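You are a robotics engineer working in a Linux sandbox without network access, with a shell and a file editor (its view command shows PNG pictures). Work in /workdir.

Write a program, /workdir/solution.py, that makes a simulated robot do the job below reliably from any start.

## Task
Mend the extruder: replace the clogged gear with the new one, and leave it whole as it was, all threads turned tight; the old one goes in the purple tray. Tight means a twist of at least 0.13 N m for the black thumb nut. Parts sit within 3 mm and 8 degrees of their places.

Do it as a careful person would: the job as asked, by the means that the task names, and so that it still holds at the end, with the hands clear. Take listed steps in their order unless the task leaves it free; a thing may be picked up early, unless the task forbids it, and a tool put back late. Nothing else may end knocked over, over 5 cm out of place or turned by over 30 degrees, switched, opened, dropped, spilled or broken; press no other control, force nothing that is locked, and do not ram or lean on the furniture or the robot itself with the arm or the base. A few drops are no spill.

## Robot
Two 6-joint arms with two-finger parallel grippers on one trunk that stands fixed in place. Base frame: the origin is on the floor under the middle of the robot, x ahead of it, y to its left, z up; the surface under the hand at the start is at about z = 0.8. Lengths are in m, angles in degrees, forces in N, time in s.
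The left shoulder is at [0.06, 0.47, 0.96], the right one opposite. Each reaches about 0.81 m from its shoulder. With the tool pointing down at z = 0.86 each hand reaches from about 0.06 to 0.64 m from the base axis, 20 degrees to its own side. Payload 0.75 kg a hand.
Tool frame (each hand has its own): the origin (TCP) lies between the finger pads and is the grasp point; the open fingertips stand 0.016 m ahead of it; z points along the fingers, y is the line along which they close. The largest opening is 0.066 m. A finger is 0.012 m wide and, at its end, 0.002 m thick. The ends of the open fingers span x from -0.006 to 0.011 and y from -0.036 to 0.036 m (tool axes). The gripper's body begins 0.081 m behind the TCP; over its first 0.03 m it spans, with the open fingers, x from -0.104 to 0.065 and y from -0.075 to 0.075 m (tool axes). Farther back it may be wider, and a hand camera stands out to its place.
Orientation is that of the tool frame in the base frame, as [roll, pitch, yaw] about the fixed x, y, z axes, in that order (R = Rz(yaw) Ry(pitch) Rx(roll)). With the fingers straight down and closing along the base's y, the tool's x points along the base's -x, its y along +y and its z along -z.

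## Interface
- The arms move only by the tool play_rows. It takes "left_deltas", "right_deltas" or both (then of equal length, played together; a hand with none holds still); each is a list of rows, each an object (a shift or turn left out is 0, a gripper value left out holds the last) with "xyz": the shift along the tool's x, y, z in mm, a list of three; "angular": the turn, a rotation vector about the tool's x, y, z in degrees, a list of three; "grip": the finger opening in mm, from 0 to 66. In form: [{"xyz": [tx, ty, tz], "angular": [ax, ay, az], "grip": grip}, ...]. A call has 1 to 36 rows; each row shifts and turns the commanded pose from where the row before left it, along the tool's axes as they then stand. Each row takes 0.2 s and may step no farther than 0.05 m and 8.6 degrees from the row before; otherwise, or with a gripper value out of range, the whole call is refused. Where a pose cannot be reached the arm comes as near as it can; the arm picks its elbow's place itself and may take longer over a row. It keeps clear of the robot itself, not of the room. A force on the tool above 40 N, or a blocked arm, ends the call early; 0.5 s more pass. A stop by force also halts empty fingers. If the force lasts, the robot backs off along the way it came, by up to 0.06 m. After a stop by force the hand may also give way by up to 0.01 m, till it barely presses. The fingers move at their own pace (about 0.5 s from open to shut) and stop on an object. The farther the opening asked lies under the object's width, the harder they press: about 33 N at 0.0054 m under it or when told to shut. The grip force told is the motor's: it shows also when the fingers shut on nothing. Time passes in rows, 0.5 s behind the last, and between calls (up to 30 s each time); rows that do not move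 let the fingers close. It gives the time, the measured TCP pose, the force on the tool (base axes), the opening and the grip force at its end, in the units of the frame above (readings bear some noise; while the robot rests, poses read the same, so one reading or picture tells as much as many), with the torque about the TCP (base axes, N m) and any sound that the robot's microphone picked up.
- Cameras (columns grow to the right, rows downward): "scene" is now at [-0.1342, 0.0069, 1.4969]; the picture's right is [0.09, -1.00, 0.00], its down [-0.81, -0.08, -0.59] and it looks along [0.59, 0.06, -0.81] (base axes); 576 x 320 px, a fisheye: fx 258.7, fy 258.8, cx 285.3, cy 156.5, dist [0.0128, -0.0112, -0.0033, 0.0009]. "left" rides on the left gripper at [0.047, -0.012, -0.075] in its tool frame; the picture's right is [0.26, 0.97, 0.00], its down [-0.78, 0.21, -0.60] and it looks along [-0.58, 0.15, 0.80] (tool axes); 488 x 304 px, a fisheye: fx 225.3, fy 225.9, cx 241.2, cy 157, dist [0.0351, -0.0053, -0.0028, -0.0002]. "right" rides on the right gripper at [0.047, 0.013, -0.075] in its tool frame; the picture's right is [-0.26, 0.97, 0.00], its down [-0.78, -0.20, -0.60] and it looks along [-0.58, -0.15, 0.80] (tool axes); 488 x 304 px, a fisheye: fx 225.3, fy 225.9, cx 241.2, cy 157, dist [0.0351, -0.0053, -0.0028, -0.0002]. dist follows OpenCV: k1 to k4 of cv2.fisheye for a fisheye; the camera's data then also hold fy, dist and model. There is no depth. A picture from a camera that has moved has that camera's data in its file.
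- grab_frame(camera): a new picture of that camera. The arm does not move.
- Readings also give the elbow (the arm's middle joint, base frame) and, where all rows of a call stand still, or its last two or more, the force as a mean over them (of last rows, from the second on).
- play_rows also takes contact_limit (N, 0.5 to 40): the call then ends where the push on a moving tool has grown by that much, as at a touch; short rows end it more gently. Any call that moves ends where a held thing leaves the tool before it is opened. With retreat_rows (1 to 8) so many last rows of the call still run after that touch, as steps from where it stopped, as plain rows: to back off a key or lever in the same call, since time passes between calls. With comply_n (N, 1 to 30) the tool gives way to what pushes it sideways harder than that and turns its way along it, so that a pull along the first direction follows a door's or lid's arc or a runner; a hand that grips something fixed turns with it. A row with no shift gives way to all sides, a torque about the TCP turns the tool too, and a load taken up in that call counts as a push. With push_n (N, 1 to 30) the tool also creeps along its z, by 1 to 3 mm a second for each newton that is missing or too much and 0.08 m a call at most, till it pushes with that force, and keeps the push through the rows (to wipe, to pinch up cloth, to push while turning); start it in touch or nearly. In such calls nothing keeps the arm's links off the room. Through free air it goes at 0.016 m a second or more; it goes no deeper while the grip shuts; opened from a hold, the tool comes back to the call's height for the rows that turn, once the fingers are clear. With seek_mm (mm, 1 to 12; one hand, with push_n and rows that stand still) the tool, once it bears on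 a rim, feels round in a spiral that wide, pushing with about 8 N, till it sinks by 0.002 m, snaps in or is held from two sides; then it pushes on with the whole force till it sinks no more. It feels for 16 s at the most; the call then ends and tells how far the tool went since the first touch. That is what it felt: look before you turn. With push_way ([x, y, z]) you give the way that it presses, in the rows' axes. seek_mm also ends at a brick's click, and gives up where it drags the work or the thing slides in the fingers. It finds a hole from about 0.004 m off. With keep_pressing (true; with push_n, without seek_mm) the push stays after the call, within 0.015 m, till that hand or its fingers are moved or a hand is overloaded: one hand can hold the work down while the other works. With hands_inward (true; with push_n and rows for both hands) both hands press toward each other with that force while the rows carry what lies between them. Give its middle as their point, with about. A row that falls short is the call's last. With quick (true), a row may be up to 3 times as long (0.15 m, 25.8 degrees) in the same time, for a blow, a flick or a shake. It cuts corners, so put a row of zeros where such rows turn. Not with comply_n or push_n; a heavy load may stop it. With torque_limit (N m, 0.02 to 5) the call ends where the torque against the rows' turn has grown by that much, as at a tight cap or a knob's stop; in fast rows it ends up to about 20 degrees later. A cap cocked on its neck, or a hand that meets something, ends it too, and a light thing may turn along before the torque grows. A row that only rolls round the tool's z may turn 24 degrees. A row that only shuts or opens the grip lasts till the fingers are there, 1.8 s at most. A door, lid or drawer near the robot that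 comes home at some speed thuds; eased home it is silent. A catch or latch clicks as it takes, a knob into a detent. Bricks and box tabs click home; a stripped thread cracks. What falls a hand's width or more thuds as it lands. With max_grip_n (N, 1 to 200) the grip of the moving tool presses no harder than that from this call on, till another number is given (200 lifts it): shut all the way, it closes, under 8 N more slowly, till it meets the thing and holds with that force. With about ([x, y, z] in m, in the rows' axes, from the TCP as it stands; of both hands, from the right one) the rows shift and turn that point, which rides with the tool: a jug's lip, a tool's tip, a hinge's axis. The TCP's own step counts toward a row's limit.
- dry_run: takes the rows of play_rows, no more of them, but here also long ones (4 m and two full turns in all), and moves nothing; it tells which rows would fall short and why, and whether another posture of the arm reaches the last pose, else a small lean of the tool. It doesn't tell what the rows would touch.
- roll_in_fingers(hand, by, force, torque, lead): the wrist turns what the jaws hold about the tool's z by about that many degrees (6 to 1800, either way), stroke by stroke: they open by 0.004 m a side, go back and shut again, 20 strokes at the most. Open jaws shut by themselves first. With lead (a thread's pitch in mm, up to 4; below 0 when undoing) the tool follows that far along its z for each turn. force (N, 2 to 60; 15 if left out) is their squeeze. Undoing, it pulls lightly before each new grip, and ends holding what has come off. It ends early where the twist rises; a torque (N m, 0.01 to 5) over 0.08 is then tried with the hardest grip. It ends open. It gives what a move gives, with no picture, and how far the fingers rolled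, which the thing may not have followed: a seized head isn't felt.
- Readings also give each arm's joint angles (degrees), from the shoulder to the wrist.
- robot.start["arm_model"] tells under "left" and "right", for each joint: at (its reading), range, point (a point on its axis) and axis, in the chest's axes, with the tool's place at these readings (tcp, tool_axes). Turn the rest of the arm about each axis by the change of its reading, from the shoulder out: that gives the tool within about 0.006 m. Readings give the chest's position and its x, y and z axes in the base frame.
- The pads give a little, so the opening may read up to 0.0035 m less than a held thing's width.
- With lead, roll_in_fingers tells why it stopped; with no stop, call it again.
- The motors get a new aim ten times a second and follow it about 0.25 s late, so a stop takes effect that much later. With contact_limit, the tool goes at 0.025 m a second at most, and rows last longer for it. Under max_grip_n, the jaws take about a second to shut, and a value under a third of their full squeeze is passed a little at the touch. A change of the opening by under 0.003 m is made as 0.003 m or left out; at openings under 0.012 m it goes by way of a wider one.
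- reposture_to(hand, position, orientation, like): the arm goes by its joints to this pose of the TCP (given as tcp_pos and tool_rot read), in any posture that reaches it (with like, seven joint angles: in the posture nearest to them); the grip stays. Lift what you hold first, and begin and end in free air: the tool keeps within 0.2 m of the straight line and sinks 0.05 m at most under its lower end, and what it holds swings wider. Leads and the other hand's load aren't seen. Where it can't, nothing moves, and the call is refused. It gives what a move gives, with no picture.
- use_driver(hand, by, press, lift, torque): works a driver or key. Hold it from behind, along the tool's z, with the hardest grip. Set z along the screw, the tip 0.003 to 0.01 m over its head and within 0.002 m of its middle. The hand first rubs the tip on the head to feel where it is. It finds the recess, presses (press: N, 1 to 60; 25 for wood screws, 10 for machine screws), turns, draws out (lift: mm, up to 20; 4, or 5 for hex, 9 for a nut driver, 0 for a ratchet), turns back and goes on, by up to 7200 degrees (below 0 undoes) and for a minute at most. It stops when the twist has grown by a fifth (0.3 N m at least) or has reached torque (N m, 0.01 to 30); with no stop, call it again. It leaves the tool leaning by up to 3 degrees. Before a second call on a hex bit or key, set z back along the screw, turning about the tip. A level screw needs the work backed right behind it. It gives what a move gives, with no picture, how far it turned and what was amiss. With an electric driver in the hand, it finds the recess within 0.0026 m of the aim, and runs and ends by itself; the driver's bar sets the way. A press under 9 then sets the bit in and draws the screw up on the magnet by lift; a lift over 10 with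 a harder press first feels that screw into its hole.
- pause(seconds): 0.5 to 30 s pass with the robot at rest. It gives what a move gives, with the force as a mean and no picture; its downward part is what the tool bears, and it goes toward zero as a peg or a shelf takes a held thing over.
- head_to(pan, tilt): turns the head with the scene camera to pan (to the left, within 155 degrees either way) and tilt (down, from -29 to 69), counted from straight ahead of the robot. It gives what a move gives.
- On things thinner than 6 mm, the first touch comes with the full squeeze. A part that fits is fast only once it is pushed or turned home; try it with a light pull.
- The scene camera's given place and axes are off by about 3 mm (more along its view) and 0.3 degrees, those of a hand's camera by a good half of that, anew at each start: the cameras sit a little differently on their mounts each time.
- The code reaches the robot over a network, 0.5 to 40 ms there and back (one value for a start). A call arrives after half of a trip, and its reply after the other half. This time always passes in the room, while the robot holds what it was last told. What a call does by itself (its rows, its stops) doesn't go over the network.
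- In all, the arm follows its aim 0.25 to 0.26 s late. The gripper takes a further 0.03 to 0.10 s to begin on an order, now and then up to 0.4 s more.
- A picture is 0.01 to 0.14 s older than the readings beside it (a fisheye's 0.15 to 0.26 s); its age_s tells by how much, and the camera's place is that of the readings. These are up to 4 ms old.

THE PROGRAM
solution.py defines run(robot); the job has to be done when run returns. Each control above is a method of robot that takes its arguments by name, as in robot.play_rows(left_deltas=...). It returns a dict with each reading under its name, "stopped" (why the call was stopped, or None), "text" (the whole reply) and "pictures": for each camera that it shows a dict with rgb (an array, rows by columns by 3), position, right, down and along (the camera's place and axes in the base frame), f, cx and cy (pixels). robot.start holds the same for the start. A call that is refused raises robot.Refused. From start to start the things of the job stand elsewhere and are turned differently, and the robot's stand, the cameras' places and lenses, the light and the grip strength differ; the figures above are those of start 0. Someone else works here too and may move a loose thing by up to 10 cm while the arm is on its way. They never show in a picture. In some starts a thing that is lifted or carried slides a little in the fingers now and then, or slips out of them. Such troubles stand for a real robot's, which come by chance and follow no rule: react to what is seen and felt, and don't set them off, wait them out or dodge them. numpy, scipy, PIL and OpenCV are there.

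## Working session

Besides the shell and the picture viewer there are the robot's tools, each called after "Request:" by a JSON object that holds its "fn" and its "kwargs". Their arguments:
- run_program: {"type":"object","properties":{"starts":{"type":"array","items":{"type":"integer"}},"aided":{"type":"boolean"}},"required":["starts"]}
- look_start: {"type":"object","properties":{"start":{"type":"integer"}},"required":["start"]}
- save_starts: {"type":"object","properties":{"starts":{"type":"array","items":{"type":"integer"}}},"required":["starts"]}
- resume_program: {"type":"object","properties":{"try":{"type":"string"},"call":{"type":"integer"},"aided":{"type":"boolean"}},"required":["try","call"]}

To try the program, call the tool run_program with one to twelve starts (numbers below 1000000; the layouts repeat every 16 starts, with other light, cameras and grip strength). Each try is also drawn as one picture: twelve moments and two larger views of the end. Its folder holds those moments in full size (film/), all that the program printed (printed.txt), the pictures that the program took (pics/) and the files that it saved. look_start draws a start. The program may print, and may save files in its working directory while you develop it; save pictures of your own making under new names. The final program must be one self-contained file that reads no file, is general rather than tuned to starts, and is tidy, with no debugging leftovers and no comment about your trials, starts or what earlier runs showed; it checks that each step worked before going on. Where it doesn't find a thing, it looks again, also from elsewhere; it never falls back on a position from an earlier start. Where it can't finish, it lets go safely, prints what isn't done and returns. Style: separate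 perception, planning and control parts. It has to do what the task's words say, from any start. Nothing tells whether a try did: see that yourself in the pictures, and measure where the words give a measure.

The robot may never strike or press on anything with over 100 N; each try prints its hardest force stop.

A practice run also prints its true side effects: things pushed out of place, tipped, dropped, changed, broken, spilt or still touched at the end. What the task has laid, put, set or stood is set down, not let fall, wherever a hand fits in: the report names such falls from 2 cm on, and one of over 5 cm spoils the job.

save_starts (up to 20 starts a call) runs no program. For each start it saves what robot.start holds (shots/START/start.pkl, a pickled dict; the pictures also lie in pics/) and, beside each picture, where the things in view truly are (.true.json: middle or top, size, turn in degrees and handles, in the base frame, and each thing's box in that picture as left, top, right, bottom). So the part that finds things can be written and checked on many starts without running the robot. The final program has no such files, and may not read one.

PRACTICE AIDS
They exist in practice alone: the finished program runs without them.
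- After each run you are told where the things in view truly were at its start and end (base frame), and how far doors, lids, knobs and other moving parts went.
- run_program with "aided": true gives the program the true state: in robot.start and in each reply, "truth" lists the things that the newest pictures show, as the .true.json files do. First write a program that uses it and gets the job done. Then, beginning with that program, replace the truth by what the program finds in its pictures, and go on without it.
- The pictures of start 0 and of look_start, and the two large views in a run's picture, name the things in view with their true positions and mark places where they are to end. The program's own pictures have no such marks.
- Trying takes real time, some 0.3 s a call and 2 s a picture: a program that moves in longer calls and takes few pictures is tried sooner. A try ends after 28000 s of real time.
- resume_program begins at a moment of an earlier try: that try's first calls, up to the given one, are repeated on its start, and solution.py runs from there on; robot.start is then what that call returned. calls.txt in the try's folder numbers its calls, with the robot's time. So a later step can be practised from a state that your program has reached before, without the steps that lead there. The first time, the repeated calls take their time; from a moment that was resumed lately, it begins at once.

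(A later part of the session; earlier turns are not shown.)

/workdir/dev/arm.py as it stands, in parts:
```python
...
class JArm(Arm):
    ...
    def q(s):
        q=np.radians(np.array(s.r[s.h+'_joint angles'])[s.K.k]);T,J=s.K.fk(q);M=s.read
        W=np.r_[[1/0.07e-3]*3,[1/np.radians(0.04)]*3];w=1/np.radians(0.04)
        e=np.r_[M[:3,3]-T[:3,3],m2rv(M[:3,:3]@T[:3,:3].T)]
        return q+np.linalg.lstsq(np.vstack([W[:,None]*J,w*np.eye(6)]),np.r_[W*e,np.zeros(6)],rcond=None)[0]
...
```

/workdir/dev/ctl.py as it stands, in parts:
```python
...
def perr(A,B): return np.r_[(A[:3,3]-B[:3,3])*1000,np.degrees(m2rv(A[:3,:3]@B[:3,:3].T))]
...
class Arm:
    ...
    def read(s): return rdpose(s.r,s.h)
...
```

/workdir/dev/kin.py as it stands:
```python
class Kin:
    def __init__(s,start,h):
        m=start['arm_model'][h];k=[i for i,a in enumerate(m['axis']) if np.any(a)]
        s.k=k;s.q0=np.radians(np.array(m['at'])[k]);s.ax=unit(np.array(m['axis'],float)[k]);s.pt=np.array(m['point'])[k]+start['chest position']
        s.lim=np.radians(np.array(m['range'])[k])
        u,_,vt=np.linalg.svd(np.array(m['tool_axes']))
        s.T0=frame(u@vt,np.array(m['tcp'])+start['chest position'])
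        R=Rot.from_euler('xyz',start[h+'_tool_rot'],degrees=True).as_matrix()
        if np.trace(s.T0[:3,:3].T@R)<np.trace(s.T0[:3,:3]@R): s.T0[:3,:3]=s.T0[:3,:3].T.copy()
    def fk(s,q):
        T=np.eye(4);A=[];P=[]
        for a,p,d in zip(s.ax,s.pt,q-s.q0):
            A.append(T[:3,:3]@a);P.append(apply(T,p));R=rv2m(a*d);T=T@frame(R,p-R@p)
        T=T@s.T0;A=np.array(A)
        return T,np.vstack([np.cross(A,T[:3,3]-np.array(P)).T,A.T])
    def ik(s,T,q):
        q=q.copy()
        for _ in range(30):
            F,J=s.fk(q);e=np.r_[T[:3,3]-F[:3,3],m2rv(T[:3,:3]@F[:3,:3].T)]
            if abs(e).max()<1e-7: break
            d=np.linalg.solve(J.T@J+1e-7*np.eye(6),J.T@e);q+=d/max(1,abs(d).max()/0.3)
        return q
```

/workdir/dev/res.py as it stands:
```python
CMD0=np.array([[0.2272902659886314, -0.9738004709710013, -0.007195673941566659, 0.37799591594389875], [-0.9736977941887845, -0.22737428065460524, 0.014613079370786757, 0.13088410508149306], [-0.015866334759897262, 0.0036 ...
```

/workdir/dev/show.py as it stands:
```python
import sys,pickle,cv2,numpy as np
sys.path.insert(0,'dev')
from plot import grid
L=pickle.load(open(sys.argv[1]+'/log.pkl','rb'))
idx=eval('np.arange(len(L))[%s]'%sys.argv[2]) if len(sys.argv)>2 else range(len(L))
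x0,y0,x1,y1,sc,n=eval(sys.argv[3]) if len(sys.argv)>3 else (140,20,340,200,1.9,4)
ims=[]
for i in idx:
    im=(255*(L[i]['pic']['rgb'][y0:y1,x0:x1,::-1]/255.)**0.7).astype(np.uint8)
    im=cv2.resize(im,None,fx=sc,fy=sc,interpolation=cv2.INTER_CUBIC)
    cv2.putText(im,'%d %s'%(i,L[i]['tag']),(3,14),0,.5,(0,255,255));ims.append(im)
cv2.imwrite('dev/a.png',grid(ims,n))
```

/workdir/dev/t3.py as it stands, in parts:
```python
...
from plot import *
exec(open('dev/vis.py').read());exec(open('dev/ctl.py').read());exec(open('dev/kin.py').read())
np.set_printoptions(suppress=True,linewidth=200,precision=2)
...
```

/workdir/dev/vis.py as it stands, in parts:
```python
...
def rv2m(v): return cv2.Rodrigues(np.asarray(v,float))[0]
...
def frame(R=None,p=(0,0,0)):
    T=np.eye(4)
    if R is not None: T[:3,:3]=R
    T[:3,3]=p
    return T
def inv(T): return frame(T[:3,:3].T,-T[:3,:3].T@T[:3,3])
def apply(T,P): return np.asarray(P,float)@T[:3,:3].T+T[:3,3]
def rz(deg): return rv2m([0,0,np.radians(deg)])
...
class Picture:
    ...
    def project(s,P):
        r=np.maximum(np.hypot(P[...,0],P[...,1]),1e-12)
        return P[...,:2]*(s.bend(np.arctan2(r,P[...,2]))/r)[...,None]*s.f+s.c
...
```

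```bash
cd /workdir && head -28 runs/015_start7/printed.txt | sed 's/ngear[^e]*//' | cut -c1-220; python3 dev/show.py runs/015_start7 "0:12" "100,0,390,240,1.27,4"
```

```text
/workdir/runs/015_start7 True
up l miss [ 0.3 -0.1  0.7 -0.2 -0.3 -0. ] dq [-0.25 -1.02  1.13  0.58 -1.24 -0.6 ] qerr [ 0.23  0.52 -1.06 -0.58  1.23  0.54] e [-0.51 -1.77  1.66  0.73 -1.63 -0.89] 
up l miss [-3.1  3.9 -1.9  0.1  0.5 -0.2] dq [-0.24 -1.51  0.11  0.57  0.34 -0.56] qerr [ 0.06  0.26 -0.1  -0.25  1.36  0.11] e [-0.51 -1.87  1.44  0.8  -1.36 -0.84] 
eotor[358 116 39] y-20 t0 eover[361 125 69] y-20 t0 b nut[341 115 80] y-20 t0 b nut[378 140 101] y97 t3
up l miss [ 2.2 -1.6  6.2 -1.4 -0.7 -0.1] dq [-0.26 -2.44 -1.99  0.6   3.34 -0.61] qerr [-0.01  0.06 -1.37 -0.09  0.9   0.04] e [-0.48 -1.85  1.02  0.82 -1.85 -0.84] 
  look a res 0.22 [ 1.9 -3.3  1.2 -0.1 -1.9  0.2]
nutA l miss [-3.1  3.4 -1.2  0.2  1.3  0.1] dq [-0.69  2.18 -0.11  1.98 -1.5  -2.77] qerr [ 0.19 -0.33  0.91 -0.58 -0.23  0.95] e [-1.01  0.93 -0.3   1.77  0.92 -2.49] 
[0.2, -0.8, 8.3] eotor[358 116 39] y-20 t0 eover[361 125 69] y-20 t0 b nut[341 115 80] y-20 t0 b nut[328 227  7] y5 t1 cgear[361 125 54] y-19 t0
eotor[358 116 39] y-20 t0 eover[361 125 69] y-20 t0 b nut[341 115 80] y-20 t0 b nut[328 227  6] y5 t0 cgear[361 125 54] y-19 t0
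  look b res 0.19 [-4.3 -6.9  0.1 -0.6  1.9 -0.1]
settle 2 [  1.8  27.8  25.3  -1.9   1.  -35.3]
  look s0 res 0.24 [ 1.1  0.1 -0.6 -0.5 -0.5  0.2]
settle 2 [ -1.5  31.6  18.2  -4.    4.6 -31.9]
0 197.3 eotor[358 116 39] y-20 t0 eover[361 125 69] y-20 t0 b nut[341 115 80] y-20 t0 b nut[328 227  6] y5 t0
settle 1 [ -63.3 -117.3   -1.7  -12.6   -9.1   -9.9]
  look s1 res 0.22 [ 35.4 -11.6  27.5   4.7 -30.8 -17.9]
settle 2 [-17.8 -47.7 -75.4   6.7   2.7  -1.7]
1 224.7 eotor[318 134 21] y-163 t90 eover[291 118 21] y130 t90 b nut[277 130 37] y126 t90 b nut[328 227  6] y5 t0 cgear[304 121 21] y110 t90
settle 1 [-0.1 -7.8  2.2 -1.9 -1.6  0.8]
  look s2 res 1.37 [ 1.8 -0.4  0.9 -0.2 -0.9  1.1]
settle 2 [-0.7 -0.3 -0.1 -1.1 -0.9 -0.4]
2 242.0 eotor[318 134 21] y-163 t90 eover[291 118 21] y130 t90 b nut[277 130 37] y126 t90 b nut[328 227  6] y5 t0 cgear[304 121 21] y110 t90
settle 1 [ 0.4 -0.1  0.2 -0.9 -0.7 -0.6]
  look s3 res 1.54 [ 5.4 -6.3  9.2 -2.5 -7.1 -4.4]
settle 2 [-1.  -6.2  8.  -2.4 -0.8 -0.7]
3 261.4 eotor[318 134 21] y-163 t90 eover[291 118 21] y130 t90 b nut[277 130 37] y126 t90 b nut[328 227  6] y5 t0 cgear[304 121 21] y110 t90
settle 1 [-5.1  2.2 -4.3 -0.8 -0.2 -0.5]
  look s4 res 1.33 [-6.   0.4 -6.3 -0.7  6.8  1.4]
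```

View /workdir/dev/a.png

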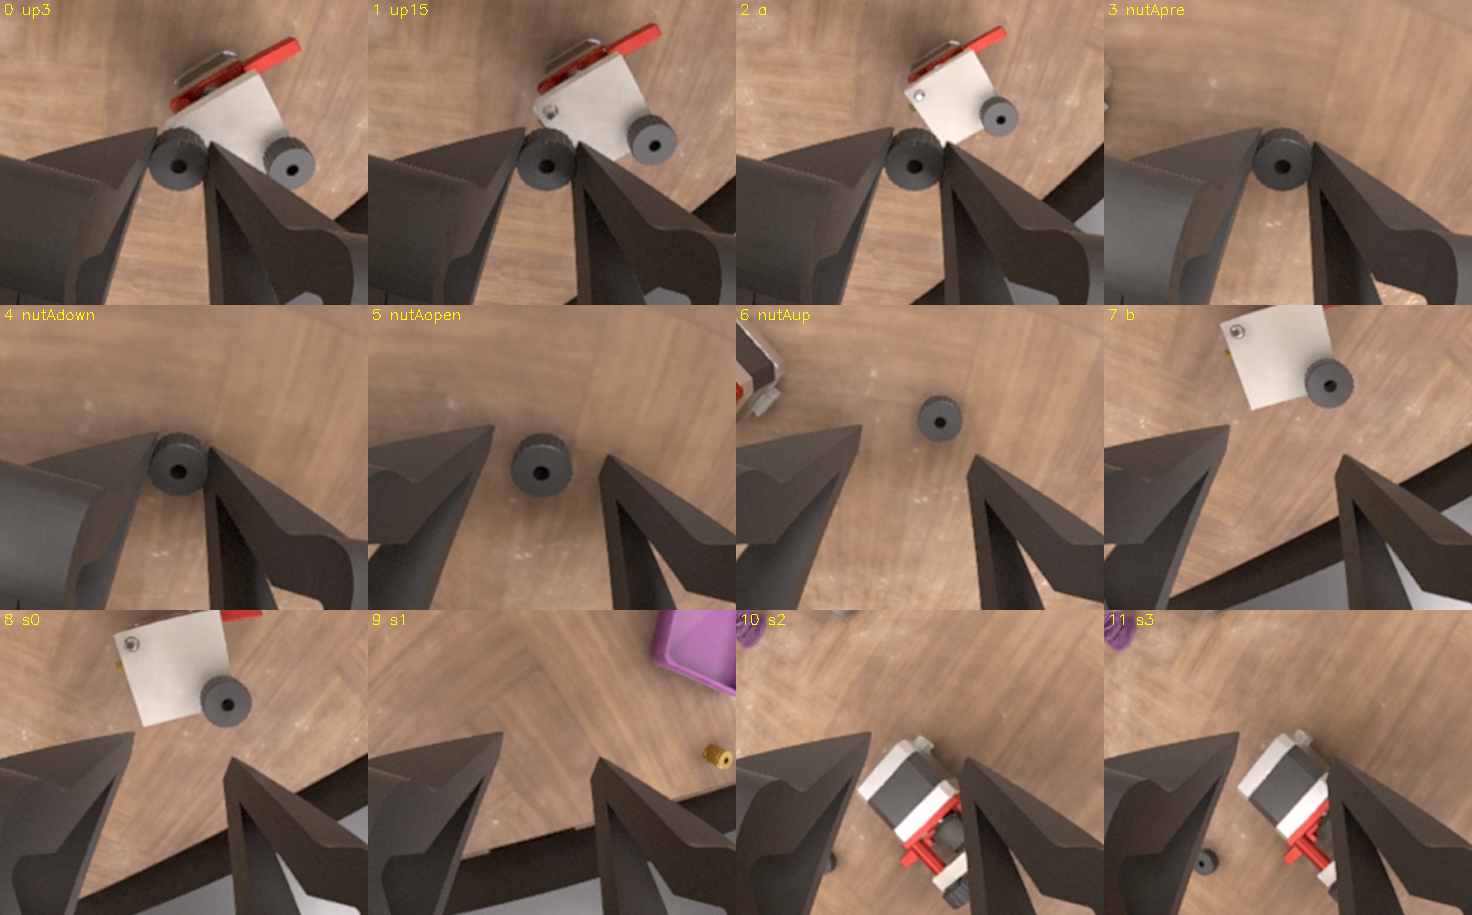

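```bash
cd /workdir
python3 - <<'EOF'
s=open('dev/kin.py').read()
s=s.replace("s.T0=frame(u@vt,","s.T0=frame((u@vt).T,")
s='\n'.join(l for l in s.split('\n') if 'R=Rot.from_euler' not in l and 'np.trace' not in l)
open('dev/kin.py','w').write(s)
EOF
cat >> dev/x.py <<'EOF'
_move=JArm.move
def _safe(s,T,tag='',**kw):
    d=np.degrees(np.arctan2(*(s.read[:3,:3].T@T[:3,0])[1::-1]));q=s.q
    t=s.K.ik(T@frame(rz(-d)),q);j=(np.degrees(t[5])-d+180)%360-180
    assert abs(j)<172,j
    if abs(j-np.degrees(q[5]))>30: s.roll(j-np.degrees(q[5]),still=0)
    _move(s,T,tag,**kw);e=perr(s.read,T)
    if np.linalg.norm(e[:3])>15 or s.r['stopped']: raise RuntimeError(str((e,s.r['stopped'])))
JArm.move=_safe
EOF
cat dev/vis.py dev/ctl.py dev/kin.py dev/arm.py dev/x.py dev/res.py dev/e10.py > solution.py
```

```text
(no output)
```

Request:
{"fn": "resume_program", "kwargs": {"try": "014_start7", "call": 124, "aided": true}}

```text
start 7: the program ran to its end; ended at 350 s after 161 calls; force stops 0; side effects: none; picture: runs/016_start7/film.png
truly, at the start (base frame, m): extruder motor middle [0.354, 0.109, 0.839], turned -31.0 degrees; new gear middle [0.233, -0.148, 0.81], turned -144.0 degrees; extruder cover middle [0.358, 0.116, 0.869], turned -31.0 degrees; black thumb nut middle [0.337, 0.111, 0.88], turned -31.0 degrees; black thumb nut middle [0.38, 0.122, 0.88], turned -31.0 degrees; worn tray top [0.343, -0.149, 0.804], turned 158.0 degrees; purple tray middle [0.343, -0.149, 0.811], turned 158.0 degrees; sanding block middle [0.54, -0.1, 0.815], turned -75.0 degrees; grey printed cover middle [0.525, 0.06, 0.815], turned -90.0 degrees; hex key middle [0.62, 0.04, 0.802], turned -85.0 degrees; purple misprint middle [0.56, 0.2, 0.818], turned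 -90.0 degrees; green misprint middle [0.58, 0.145, 0.817], turned -90.0 degrees; scrap mill crank middle [0.68, 0.363, 0.935], turned to 0.0 degrees (shut 0.0, open 360.0); orange printed mount middle [0.69, 0.03, 0.81], turned -90.0 degrees; steel parts dish middle [0.72, -0.08, 0.821], turned -90.0 degrees; kitchen scale middle [0.65, -0.28, 0.809], turned -90.0 degrees
truly, at the end (base frame, m): extruder motor middle [0.356, 0.122, 0.839], turned -9.0 degrees; new gear middle [0.233, -0.148, 0.81], turned -144.0 degrees; extruder cover middle [0.432, 0.211, 0.804], turned -10.0 degrees; black thumb nut middle [0.382, 0.223, 0.806], turned 122.0 degrees; black thumb nut middle [0.331, 0.224, 0.806], turned 5.0 degrees; clogged gear middle [0.357, 0.13, 0.854], turned -15.0 degrees; worn tray top [0.343, -0.149, 0.804], turned 158.0 degrees; grey printed cover middle [0.525, 0.06, 0.815], turned -90.0 degrees; purple tray middle [0.343, -0.149, 0.811], turned 158.0 degrees; hex key middle [0.62, 0.04, 0.802], turned -85.0 degrees; sanding block middle [0.54, -0.1, 0.815], turned -75.0 degrees; kitchen scale tare button middle [0.564, -0.335, 0.819], slid to -0.0 (shut 0.0, open 0.002); orange printed mount middle [0.69, 0.03, 0.81], turned -90.0 degrees; brass insert of the blue mount middle [0.71, 0.12, 0.824], slid to 0.0 (shut 0.0, open 0.01); blue printed mount middle [0.71, 0.12, 0.81], turned -90.0 degrees; scrap mill crank middle [0.68, 0.363, 0.935], turned to 0.0 degrees (shut 0.0, open 360.0)
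truly, parts that move: scrap mill crank turns from 0 (shut) to 360 (open) degrees: 0 at the start, 0 to 0 on the way, 0 at the end; kitchen scale tare button slides from 0 (shut) to 2 (open) mm: -0 at the start, -0 to -0 on the way, -0 at the end; brass insert of the blue mount slides from 0 (shut) to 10 (open) mm: 0 at the start, 0 to 0 on the way, 0 at the end; scrap mill drawer slides from 0 (shut) to 85 (open) mm: 0 at the start, 0 to 0 on the way, 0 at the end; brass insert of the orange mount slides from 0 (shut) to 10 (open) mm: 0 at the start, 0 to 0 on the way, 0 at the end
-4.11  0.08  6.58 -0.18] qerr [ 0.04  0.19  0.12 -0.11  0.11  0.18] e [-0.11 -1.36 -0.1   0.53 -0.3  -0.67] 
nutB l miss [ 0.9 -1.2  2.  -0.4 -0.3  0.3] dq [ 0.03  1.81  0.87  0.14 -2.15 -0.19] qerr [-0.01 -0.3   0.03  0.16 -0.26  0.18] e [-0.07  0.52  0.44  0.34  0.06 -0.64] 
[-0.4, 0.7, 6.4] eotor[357 122 39] y-9 t0 ngear[ 233 -148  10] y-144 t0 eover[358 130 69] y-10 t0 b nut[382 223  7] y122 t1 b nut[331 224  6] y5 t0 cgear[358 130 54] y-16 t0
eotor[357 122 39] y-9 t0 ngear[ 233 -148  10] y-144 t0 eover[358 130 69] y-10 t0 b nut[382 223  6] y122 t0 b nut[331 224  6] y5 t0 cgear[358 130 54] y-16 t0
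  look c120 res 0.16 [-4.2 -0.4  1.7 -1.1  0.6  1.2]
  look c30 res 0.17 [-3.   1.1  0.3 -0.2  0.4 -0.1]
  look c-60 res 0.17 [ 2.9  2.2 -0.3 -0.  -0.8  0.2]
  look cpre res 0.17 [-3.3 -2.  -0.  -0.1  0.5 -0.2]
settle 3 [ 0.4  0.3  0.3  0.1 -0.  -0.1]
0.0412 eotor[357 121 39] y-9 t0 ngear[ 233 -148  10] y-144 t0 eover[359 129 72] y-9 t0 b nut[382 223  6] y122 t0 b nut[331 224  6] y5 t0 cgear[358 130 54] y-15 t0
lift l miss [ 1.1 -0.4 -0.3 -0.1 -0.3 -0.1] dq [ 0.02 -0.28 -0.03  0.15  0.43  0.01] qerr [-0.01  0.02  0.02 -0.13 -0.32 -0.01] e [-0.05 -1.25  0.21  0.53  0.18 -0.43] 
eotor[357 121 39] y-9 t0 ngear[ 233 -148  10] y-144 t0 eover[359 129 74] y-9 t1 b nut[382 223  6] y122 t0 b nut[331 224  6] y5 t0 cgear[358 130 54] y-15 t0
lift l miss [-0.6  1.  -1.4  0.3  0.1 -0.1] dq [ 0.02 -0.58 -0.56  0.13  1.43  0.01] qerr [ 0.03  0.06  0.18 -0.12  0.02  0.  ] e [-0.09 -1.3  -0.43  0.61  0.06 -0.45] 
eotor[356 121 39] y-9 t0 ngear[ 233 -148  10] y-144 t0 eover[357 131 80] y-9 t0 b nut[382 223  6] y122 t0 b nut[331 224  6] y5 t0 cgear[357 130 54] y-15 t0
lift l miss [-1.1  0.8  0.2 -0.2 -0.1  0. ] dq [-0.02 -1.4  -1.72  0.12  2.86 -0.01] qerr [ 0.02 -0.41  0.6   0.06 -0.41  0.01] e [-0.08 -0.87 -0.97  0.51  0.48 -0.46] 
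eotor[356 122 39] y-9 t0 ngear[ 233 -148  10] y-144 t0 eover[356 131 99] y-9 t1 b nut[382 223  6] y122 t0 b nut[331 224  6] y5 t0 cgear[357 130 54] y-15 t0
cover l miss [-0.7 -1.3  1.4 -0.2  0.1 -0.2] dq [-0.03  1.29  0.33 -0.49 -1.71  0.11] qerr [ 0.06 -0.17 -0.02  0.34  0.11 -0.35] e [-0.08  0.35  0.6  -0.3  -0.25  0.1 ] 
[-1.3, -0.6, 5.1] eotor[356 122 39] y-9 t0 ngear[ 233 -148  10] y-144 t0 eover[432 211  4] y-9 t1 b nut[382 223  6] y122 t0 b nut[331 224  6] y5 t0 cgear[357 130 54] y-15 t0
eotor[356 122 39] y-9 t0 ngear[ 233 -148  10] y-144 t0 eover[432 211  4] y-10 t0 b nut[382 223  6] y122 t0 b nut[331 224  6] y5 t0 cgear[357 130 54] y-15 t0
```

```bash
cd /workdir && head -42 runs/016_start7/printed.txt | sed 's/ngear[^e]*//' | cut -c1-150 | grep -v "^settle"; python3 - <<'EOF'
import pickle
L=pickle.load(open('runs/016_start7/log.pkl','rb'));print([(i,l['tag']) for i,l in enumerate(L)])
EOF
python3 dev/show.py runs/016_start7 "[23,24,25,26,27,28,33,34,35,36,37,38]" "150,0,330,170,2.04,4"
```

```text
/workdir/runs/016_start7 True
up l miss [ 0.2 -0.2  0.8  0.3  0.1 -0. ] dq [-0.01 -0.21 -0.26  0.03  0.46 -0.01] qerr [ 0.05  0.16 -0.44 -0.13  0.53  0.04] e [-0.05 -1.41  0.09  0.
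up l miss [ 0.3  0.6 -0.5 -0.2 -0.5  0.2] dq [ 0.01 -0.76 -1.16 -0.02  1.92  0.04] qerr [-0.   -0.32  0.63 -0.19 -0.76  0.24] e [ 0.   -1.04 -0.67  0.
eotor[358 116 39] y-21 t0 eover[361 124 69] y-21 t0 b nut[341 115 80] y-21 t0 b nut[382 134 100] y97 t2 cgear[361 124 54] y-20 t0
up l miss [-0.4  0.6  0.2  0.2  0.1  0.1] dq [ 0.01 -1.6  -3.35  0.01  4.95 -0.05] qerr [-0.01  0.01 -0.05 -0.    0.28  0.06] e [ 0.01 -1.15 -0.43  0.
  look a res 0.21 [ 2.  -3.7  1.  -1.1 -1.8  0.1]
nutA l miss [ 0.6  0.1 -0.5  0.2  0.3  0. ] dq [ 0.07  2.09  0.36  0.38 -2.04 -0.3 ] qerr [-0.07  0.28 -0.37  0.01  0.47 -0.03] e [ 0.35  0.26  0.65  
[-0.1, 0.3, 1.7] eotor[358 116 39] y-21 t0 eover[361 124 69] y-21 t0 b nut[331 224  7] y5 t0 cgear[361 124 54] y-20 t0
eotor[358 116 39] y-21 t0 eover[361 124 69] y-21 t0 b nut[341 115 80] y-21 t0 b nut[331 224  6] y5 t0 cgear[361 124 54] y-20 t0
  look b res 0.17 [-2.1 -5.3  0.6 -0.1  2.4 -0. ]
  look s0 res 0.20 [ 8.   2.2 -0.9  1.2 -6.3 -0.2]
0 194.7 eotor[355 117 40] y-20 t3 eover[357 125 71] y-20 t3 b nut[336 116 80] y-84 t3 b nut[331 224  6] y5 t0 cgear[358 125 55] y-19 t3
  look s1 res 0.25 [-1.5  2.2  0.6  1.6  0.7 -1.4]
1 209.0 eotor[357 118 40] y-17 t3 eover[358 126 70] y-18 t3 b nut[338 116 81] y-150 t3 b nut[331 224  6] y5 t0 cgear[359 126 55] y-21 t3
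  look s2 res 0.31 [-0.8  0.8 -0.1 -0.9  0.9  4.1]
2 222.3 eotor[358 119 40] y-17 t2 eover[360 127 70] y-16 t2 b nut[340 117 82] y149 t2 b nut[331 224  6] y5 t0 cgear[359 127 55] y-22 t2
  look s3 res 0.27 [ 0.5  0.3 -0.3 -0.1 -0.2  0.2]
3 234.3 eotor[357 120 40] y-14 t2 eover[359 128 70] y-15 t2 b nut[339 117 82] y89 t2 b nut[331 224  6] y5 t0 cgear[359 128 55] y-20 t2
  look s4 res 0.23 [0.2 3.4 0.5 0.8 0.2 3. ]
4 249.1 eotor[357 121 40] y-12 t2 eover[358 129 70] y-12 t2 b nut[339 117 83] y29 t2 b nut[331 224  6] y5 t0 cgear[358 129 55] y-19 t2
  look s5 res 0.30 [-3.1  0.2 -0.5 -0.5  1.4  2.8]
5 261.2 eotor[356 122 40] y-11 t2 eover[357 131 70] y-11 t2 b nut[338 118 84] y-32 t2 b nut[331 224  6] y5 t0 cgear[357 130 55] y-17 t2
  look s6 res 0.40 [-3.9  0.9 -0.8 -0.2  2.   0.3]
6 273.3 eotor[357 122 39] y-10 t0 eover[358 131 69] y-11 t0 b nut[340 119 84] y-90 t2 b nut[331 224  6] y5 t0 cgear[358 131 54] y-16 t0
  look s7 res 0.28 [ 2.4 -1.  -0.6 -0.6 -1.1  1.4]
7 285.2 eotor[357 121 39] y-9 t0 eover[358 130 69] y-9 t0 b nut[340 117 84] y-151 t1 b nut[331 224  6] y5 t0 cgear[358 130 54] y-15 t0
up l miss [-0.6  0.9 -2.1  0.4  0.1  0.1] dq [-0.02 -2.46 -4.11  0.08  6.58 -0.18] qerr [ 0.04  0.19  0.12 -0.11  0.11  0.18] e [-0.11 -1.36 -0.1   0.
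nutB l miss [ 0.9 -1.2  2.  -0.4 -0.3  0.3] dq [ 0.03  1.81  0.87  0.14 -2.15 -0.19] qerr [-0.01 -0.3   0.03  0.16 -0.26  0.18] e [-0.07  0.52  0.44  
[-0.4, 0.7, 6.4] eotor[357 122 39] y-9 t0 eover[358 130 69] y-10 t0 b nut[382 223  7] y122 t1 b nut[331 224  6] y5 t0 cgear[358 130 54] y-16 t0
eotor[357 122 39] y-9 t0 eover[358 130 69] y-10 t0 b nut[382 223  6] y122 t0 b nut[331 224  6] y5 t0 cgear[358 130 54] y-16 t0
[(0, 'up3'), (1, 'up15'), (2, 'a'), (3, 'nutApre'), (4, 'nutAdown'), (5, 'nutAopen'), (6, 'nutAup'), (7, 'b'), (8, 's0'), (9, 's1'), (10, 's2'), (11, 's3'), (12, 's4'), (13, 's5'), (14, 's6'), (15, 's7'), (16, 'nutBpre'), (17, 'nutBdown'), (18, 'nutBopen'), (19, 'nutBup'), (20, 'c120'), (21, 'c30'), (22, 'c-60'), (23, 'cpre'), (24, 'cov'), (25, 'covgrip'), (26, 'lift5'), (27, 'lift12'), (28, 'lift30'), (29, 'coverpre'), (30, 'coverdown'), (31, 'coveropen'), (32, 'coverup'), (33, 'open150'), (34, 'open90'), (35, 'open30'), (36, 'open-30'), (37, 'open-90'), (38, 'open-150')]
```

View /workdir/dev/a.png

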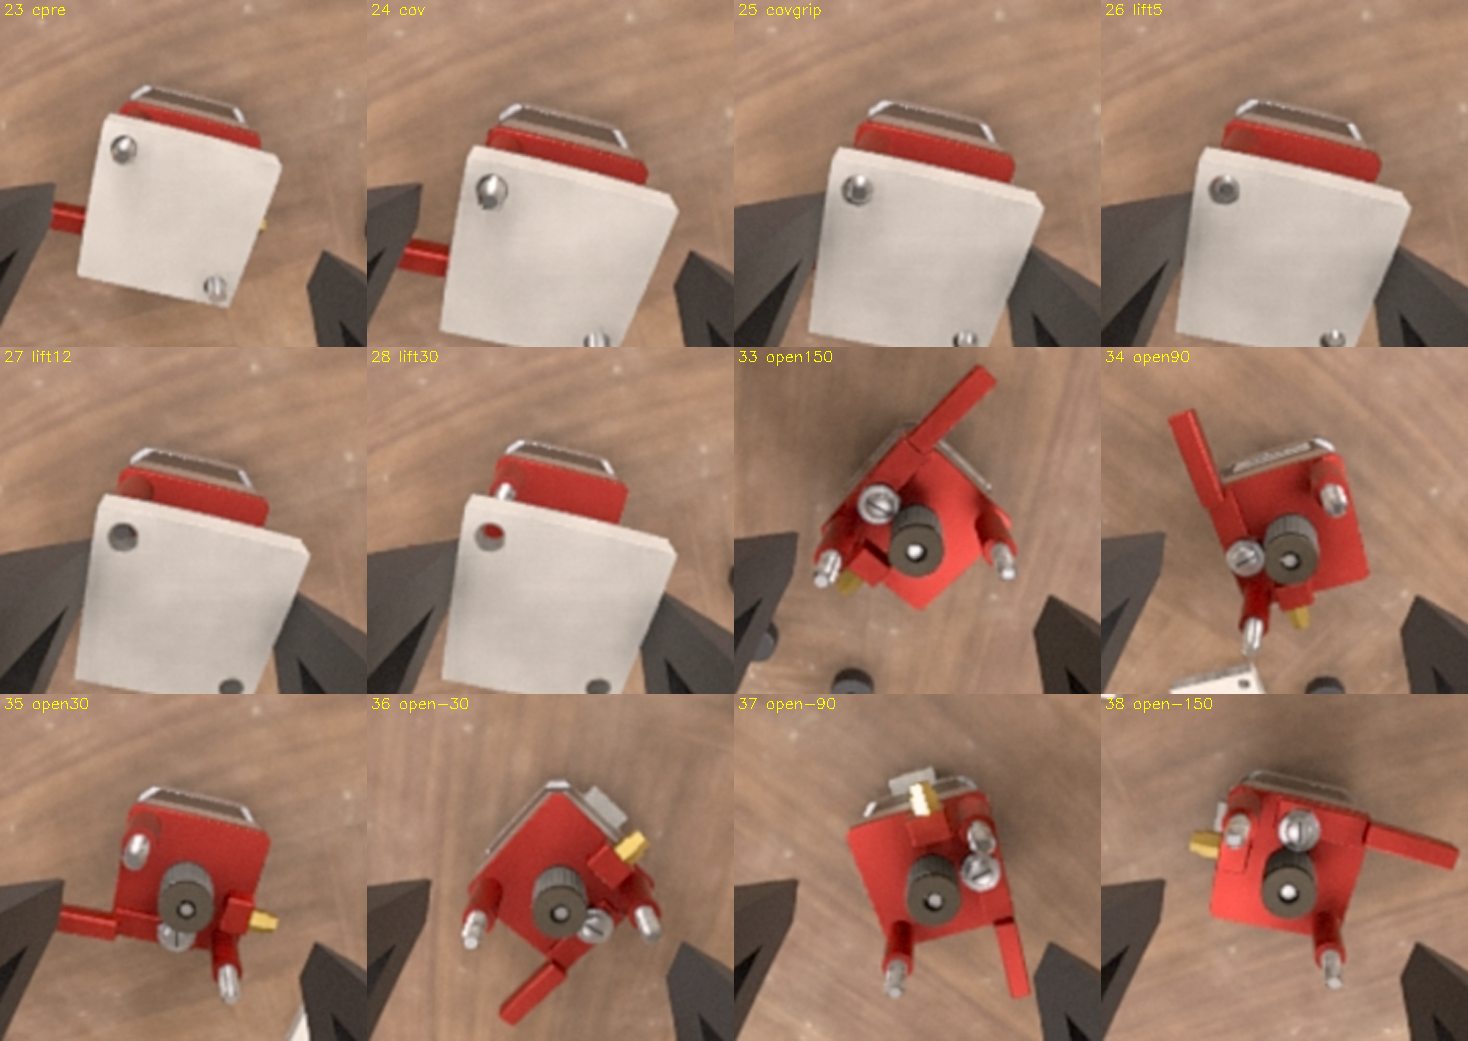

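```bash
cd /workdir && python3 dev/show.py runs/016_start7 "[33,34,35,36,37,38]" "170,5,330,155,3.2,3"
```

```text
(no output)
```

View /workdir/dev/a.png

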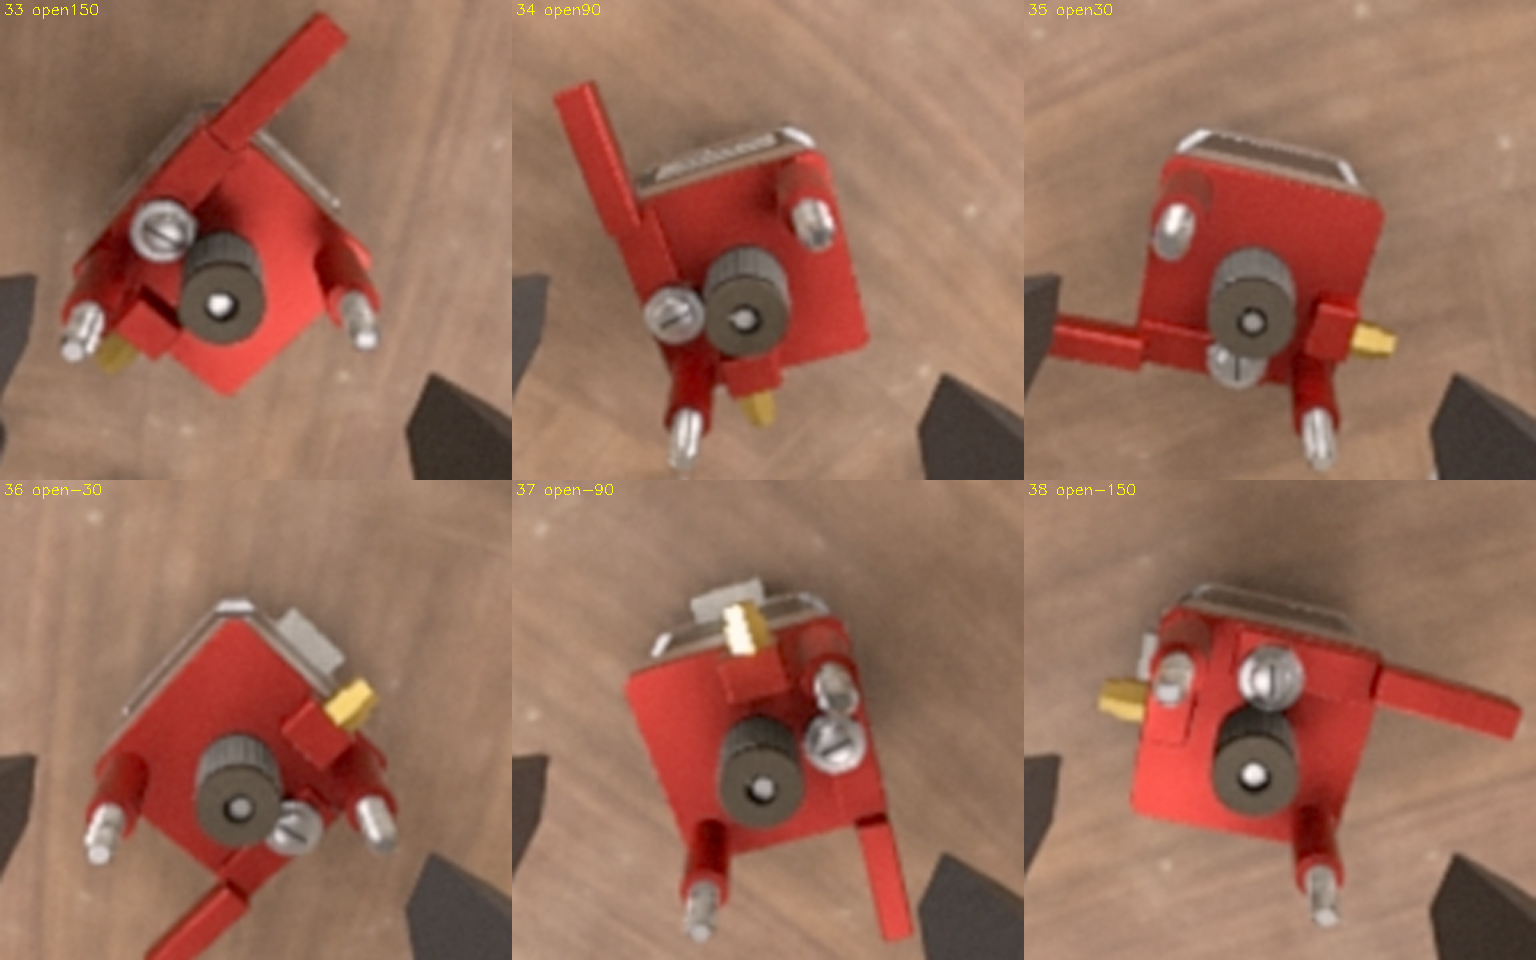

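```bash
cd /workdir && cat > dev/t4.py <<'EOF'
import sys,pickle;sys.path.insert(0,'dev')
from vis import *
from scipy.optimize import least_squares
np.set_printoptions(suppress=True,precision=1,linewidth=160)
L=pickle.load(open('runs/016_start7/log.pkl','rb'));M=L[-1]['M']
V={33:dict(g=(222,303),A=(75,349),B=(367,338),i=(163,231),l1=(323,12),l2=(347,37),m1=(212,128),m2=(236,148),b1=(178,330),b2=(158,358),c=(228,396)),
34:dict(g=(745,317),A=(684,459),B=(819,234),i=(675,315),l1=(554,96),l2=(591,81),m1=(612,237),c=(870,343),b2=(783,383),b3=(731,397)),
35:dict(g=(1253,322),A=(1321,460),B=(1171,246),b1=(1320,304),b2=(1357,309),b3=(1347,363),b4=(1309,358),m2=(1143,343),m1=(1139,369),c=(1385,206)),
36:dict(g=(239,807),A=(383,839),B=(99,852),i=(296,829),b1=(284,731),b2=(309,705),b4=(326,769),c=(235,614)),
37:dict(g=(762,788),A=(837,700),B=(700,927),i=(835,745),l2=(886,942),l1=(913,936),m2=(863,828),m1=(888,823),b1=(729,704),b4=(785,690),c=(626,682)),
38:dict(g=(1254,774),A=(1171,690),B=(1326,914),i=(1271,680),l1=(1523,712),l2=(1514,740),m1=(1381,674),m2=(1374,702),c=(1130,810))}
known=dict(g=(0,0,64),A=(15.5,15.5,78),B=(-15.5,-15.5,78),c=(-20.5,20.5,44))
free=['i','l1','l2','m1','m2','b1','b2','b3','b4'];x0=[(13,0,58),(21,-45,52),(15,-45,52),(21,-21,52),(15,-21,52),(-3,13,56),(-3,21,56),(8,21,56),(8,13,56)]
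pics={k:Picture(L[k]['pic']) for k in V}
def res(x):
    P=dict(known);P.update(zip(free,x[36:].reshape(-1,3)));r=[]
    for n,(k,v) in enumerate(V.items()):
        T=inv(pics[k].pose)@M@frame(rv2m(x[6*n+3:6*n+6]/100),x[6*n:6*n+3]/1000)
        for a,uv in v.items():
            u=np.array([uv[0]%512,uv[1]%480])/3.2+[170-.34,5-.34]
            r+=list(pics[k].project(apply(T,np.array(P[a])/1000))-u)
    return np.array(r)
s=least_squares(res,np.r_[np.zeros(36),np.ravel(x0)],loss='soft_l1');print(s.fun.std(),s.x[:36].reshape(6,6))
for a,p in zip(free,s.x[36:].reshape(-1,3)): print(a,p)
# colours
def col(k,X,Y): u=np.array([X%512,Y%480])/3.2+[170,5];return pics[k].rgb[int(u[1])-1:int(u[1])+2,int(u[0])-1:int(u[0])+2].mean((0,1))
print('plate',col(35,1300,220),'table',col(35,1450,150),'gear top',col(35,1225,320),'gear side',col(35,1255,265),'idler',col(38,1255,690),'post',col(36,115,780),'brass',col(35,1375,340))
p=Picture(L[23]['pic']);print('cover',p.rgb[100,240]);p=Picture(L[5]['pic']);print('nut',p.rgb[125,225],p.rgb[108,236],'finger',p.rgb[125,150])
EOF
python3 dev/t4.py
```

```text
0.3857985191964745 [[ 4.2 -0.3 -1.9 -0.1 -1.6  1.9]
 [ 2.8 -0.8 -0.9 -0.1 -0.3  1.9]
 [-0.5  0.1 -2.5 -0.2  2.   2.4]
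 [ 1.7  3.3 -2.1  2.5 -1.9  4.7]
 [ 2.5  1.7 -3.2  0.2 -1.5  3.3]
 [ 3.5  2.3 -2.1  1.2 -0.7  2.4]]
i [13.7 -0.  53.3]
l1 [ 20.1 -45.1  53.7]
l2 [ 14.1 -45.4  52.7]
m1 [ 19.6 -18.3  53.1]
m2 [ 14.3 -18.7  52. ]
b1 [-1.4 12.4 53. ]
b2 [-1.8 19.2 53.8]
b3 [ 9.5 20.8 51.9]
b4 [ 8.2 12.9 56.1]
plate [149.   26.7  21.1] table [139.8 100.2  76.3] gear top [62.1 50.9 40.1] gear side [88.  80.  74.6] idler [172.1 157.7 156.6] post [104.2  24.6  15.2] brass [223.  172.9  77. ]
cover [202. 185. 171.]
nut [45. 39. 38.] [37. 30. 27.] finger [50. 39. 35.]
```

```bash
cd /workdir && python3 - <<'EOF'
import pickle,cv2,numpy as np
L=pickle.load(open('runs/016_start7/log.pkl','rb'))
ims=[]
for i in (38,3,5,29):
    im=(255*(L[i]['pic']['rgb'][:,:,::-1]/255.)**0.55).astype(np.uint8)
    im=cv2.resize(im,None,fx=1.6,fy=1.6,interpolation=cv2.INTER_CUBIC);cv2.putText(im,'%d w=%s'%(i,L[i]['r']['left_width']),(3,14),0,.5,(0,255,255));ims.append(im)
cv2.imwrite('dev/a.png',np.vstack([np.hstack(ims[:2]),np.hstack(ims[2:])]))
EOF
```

```text
(no output)
```

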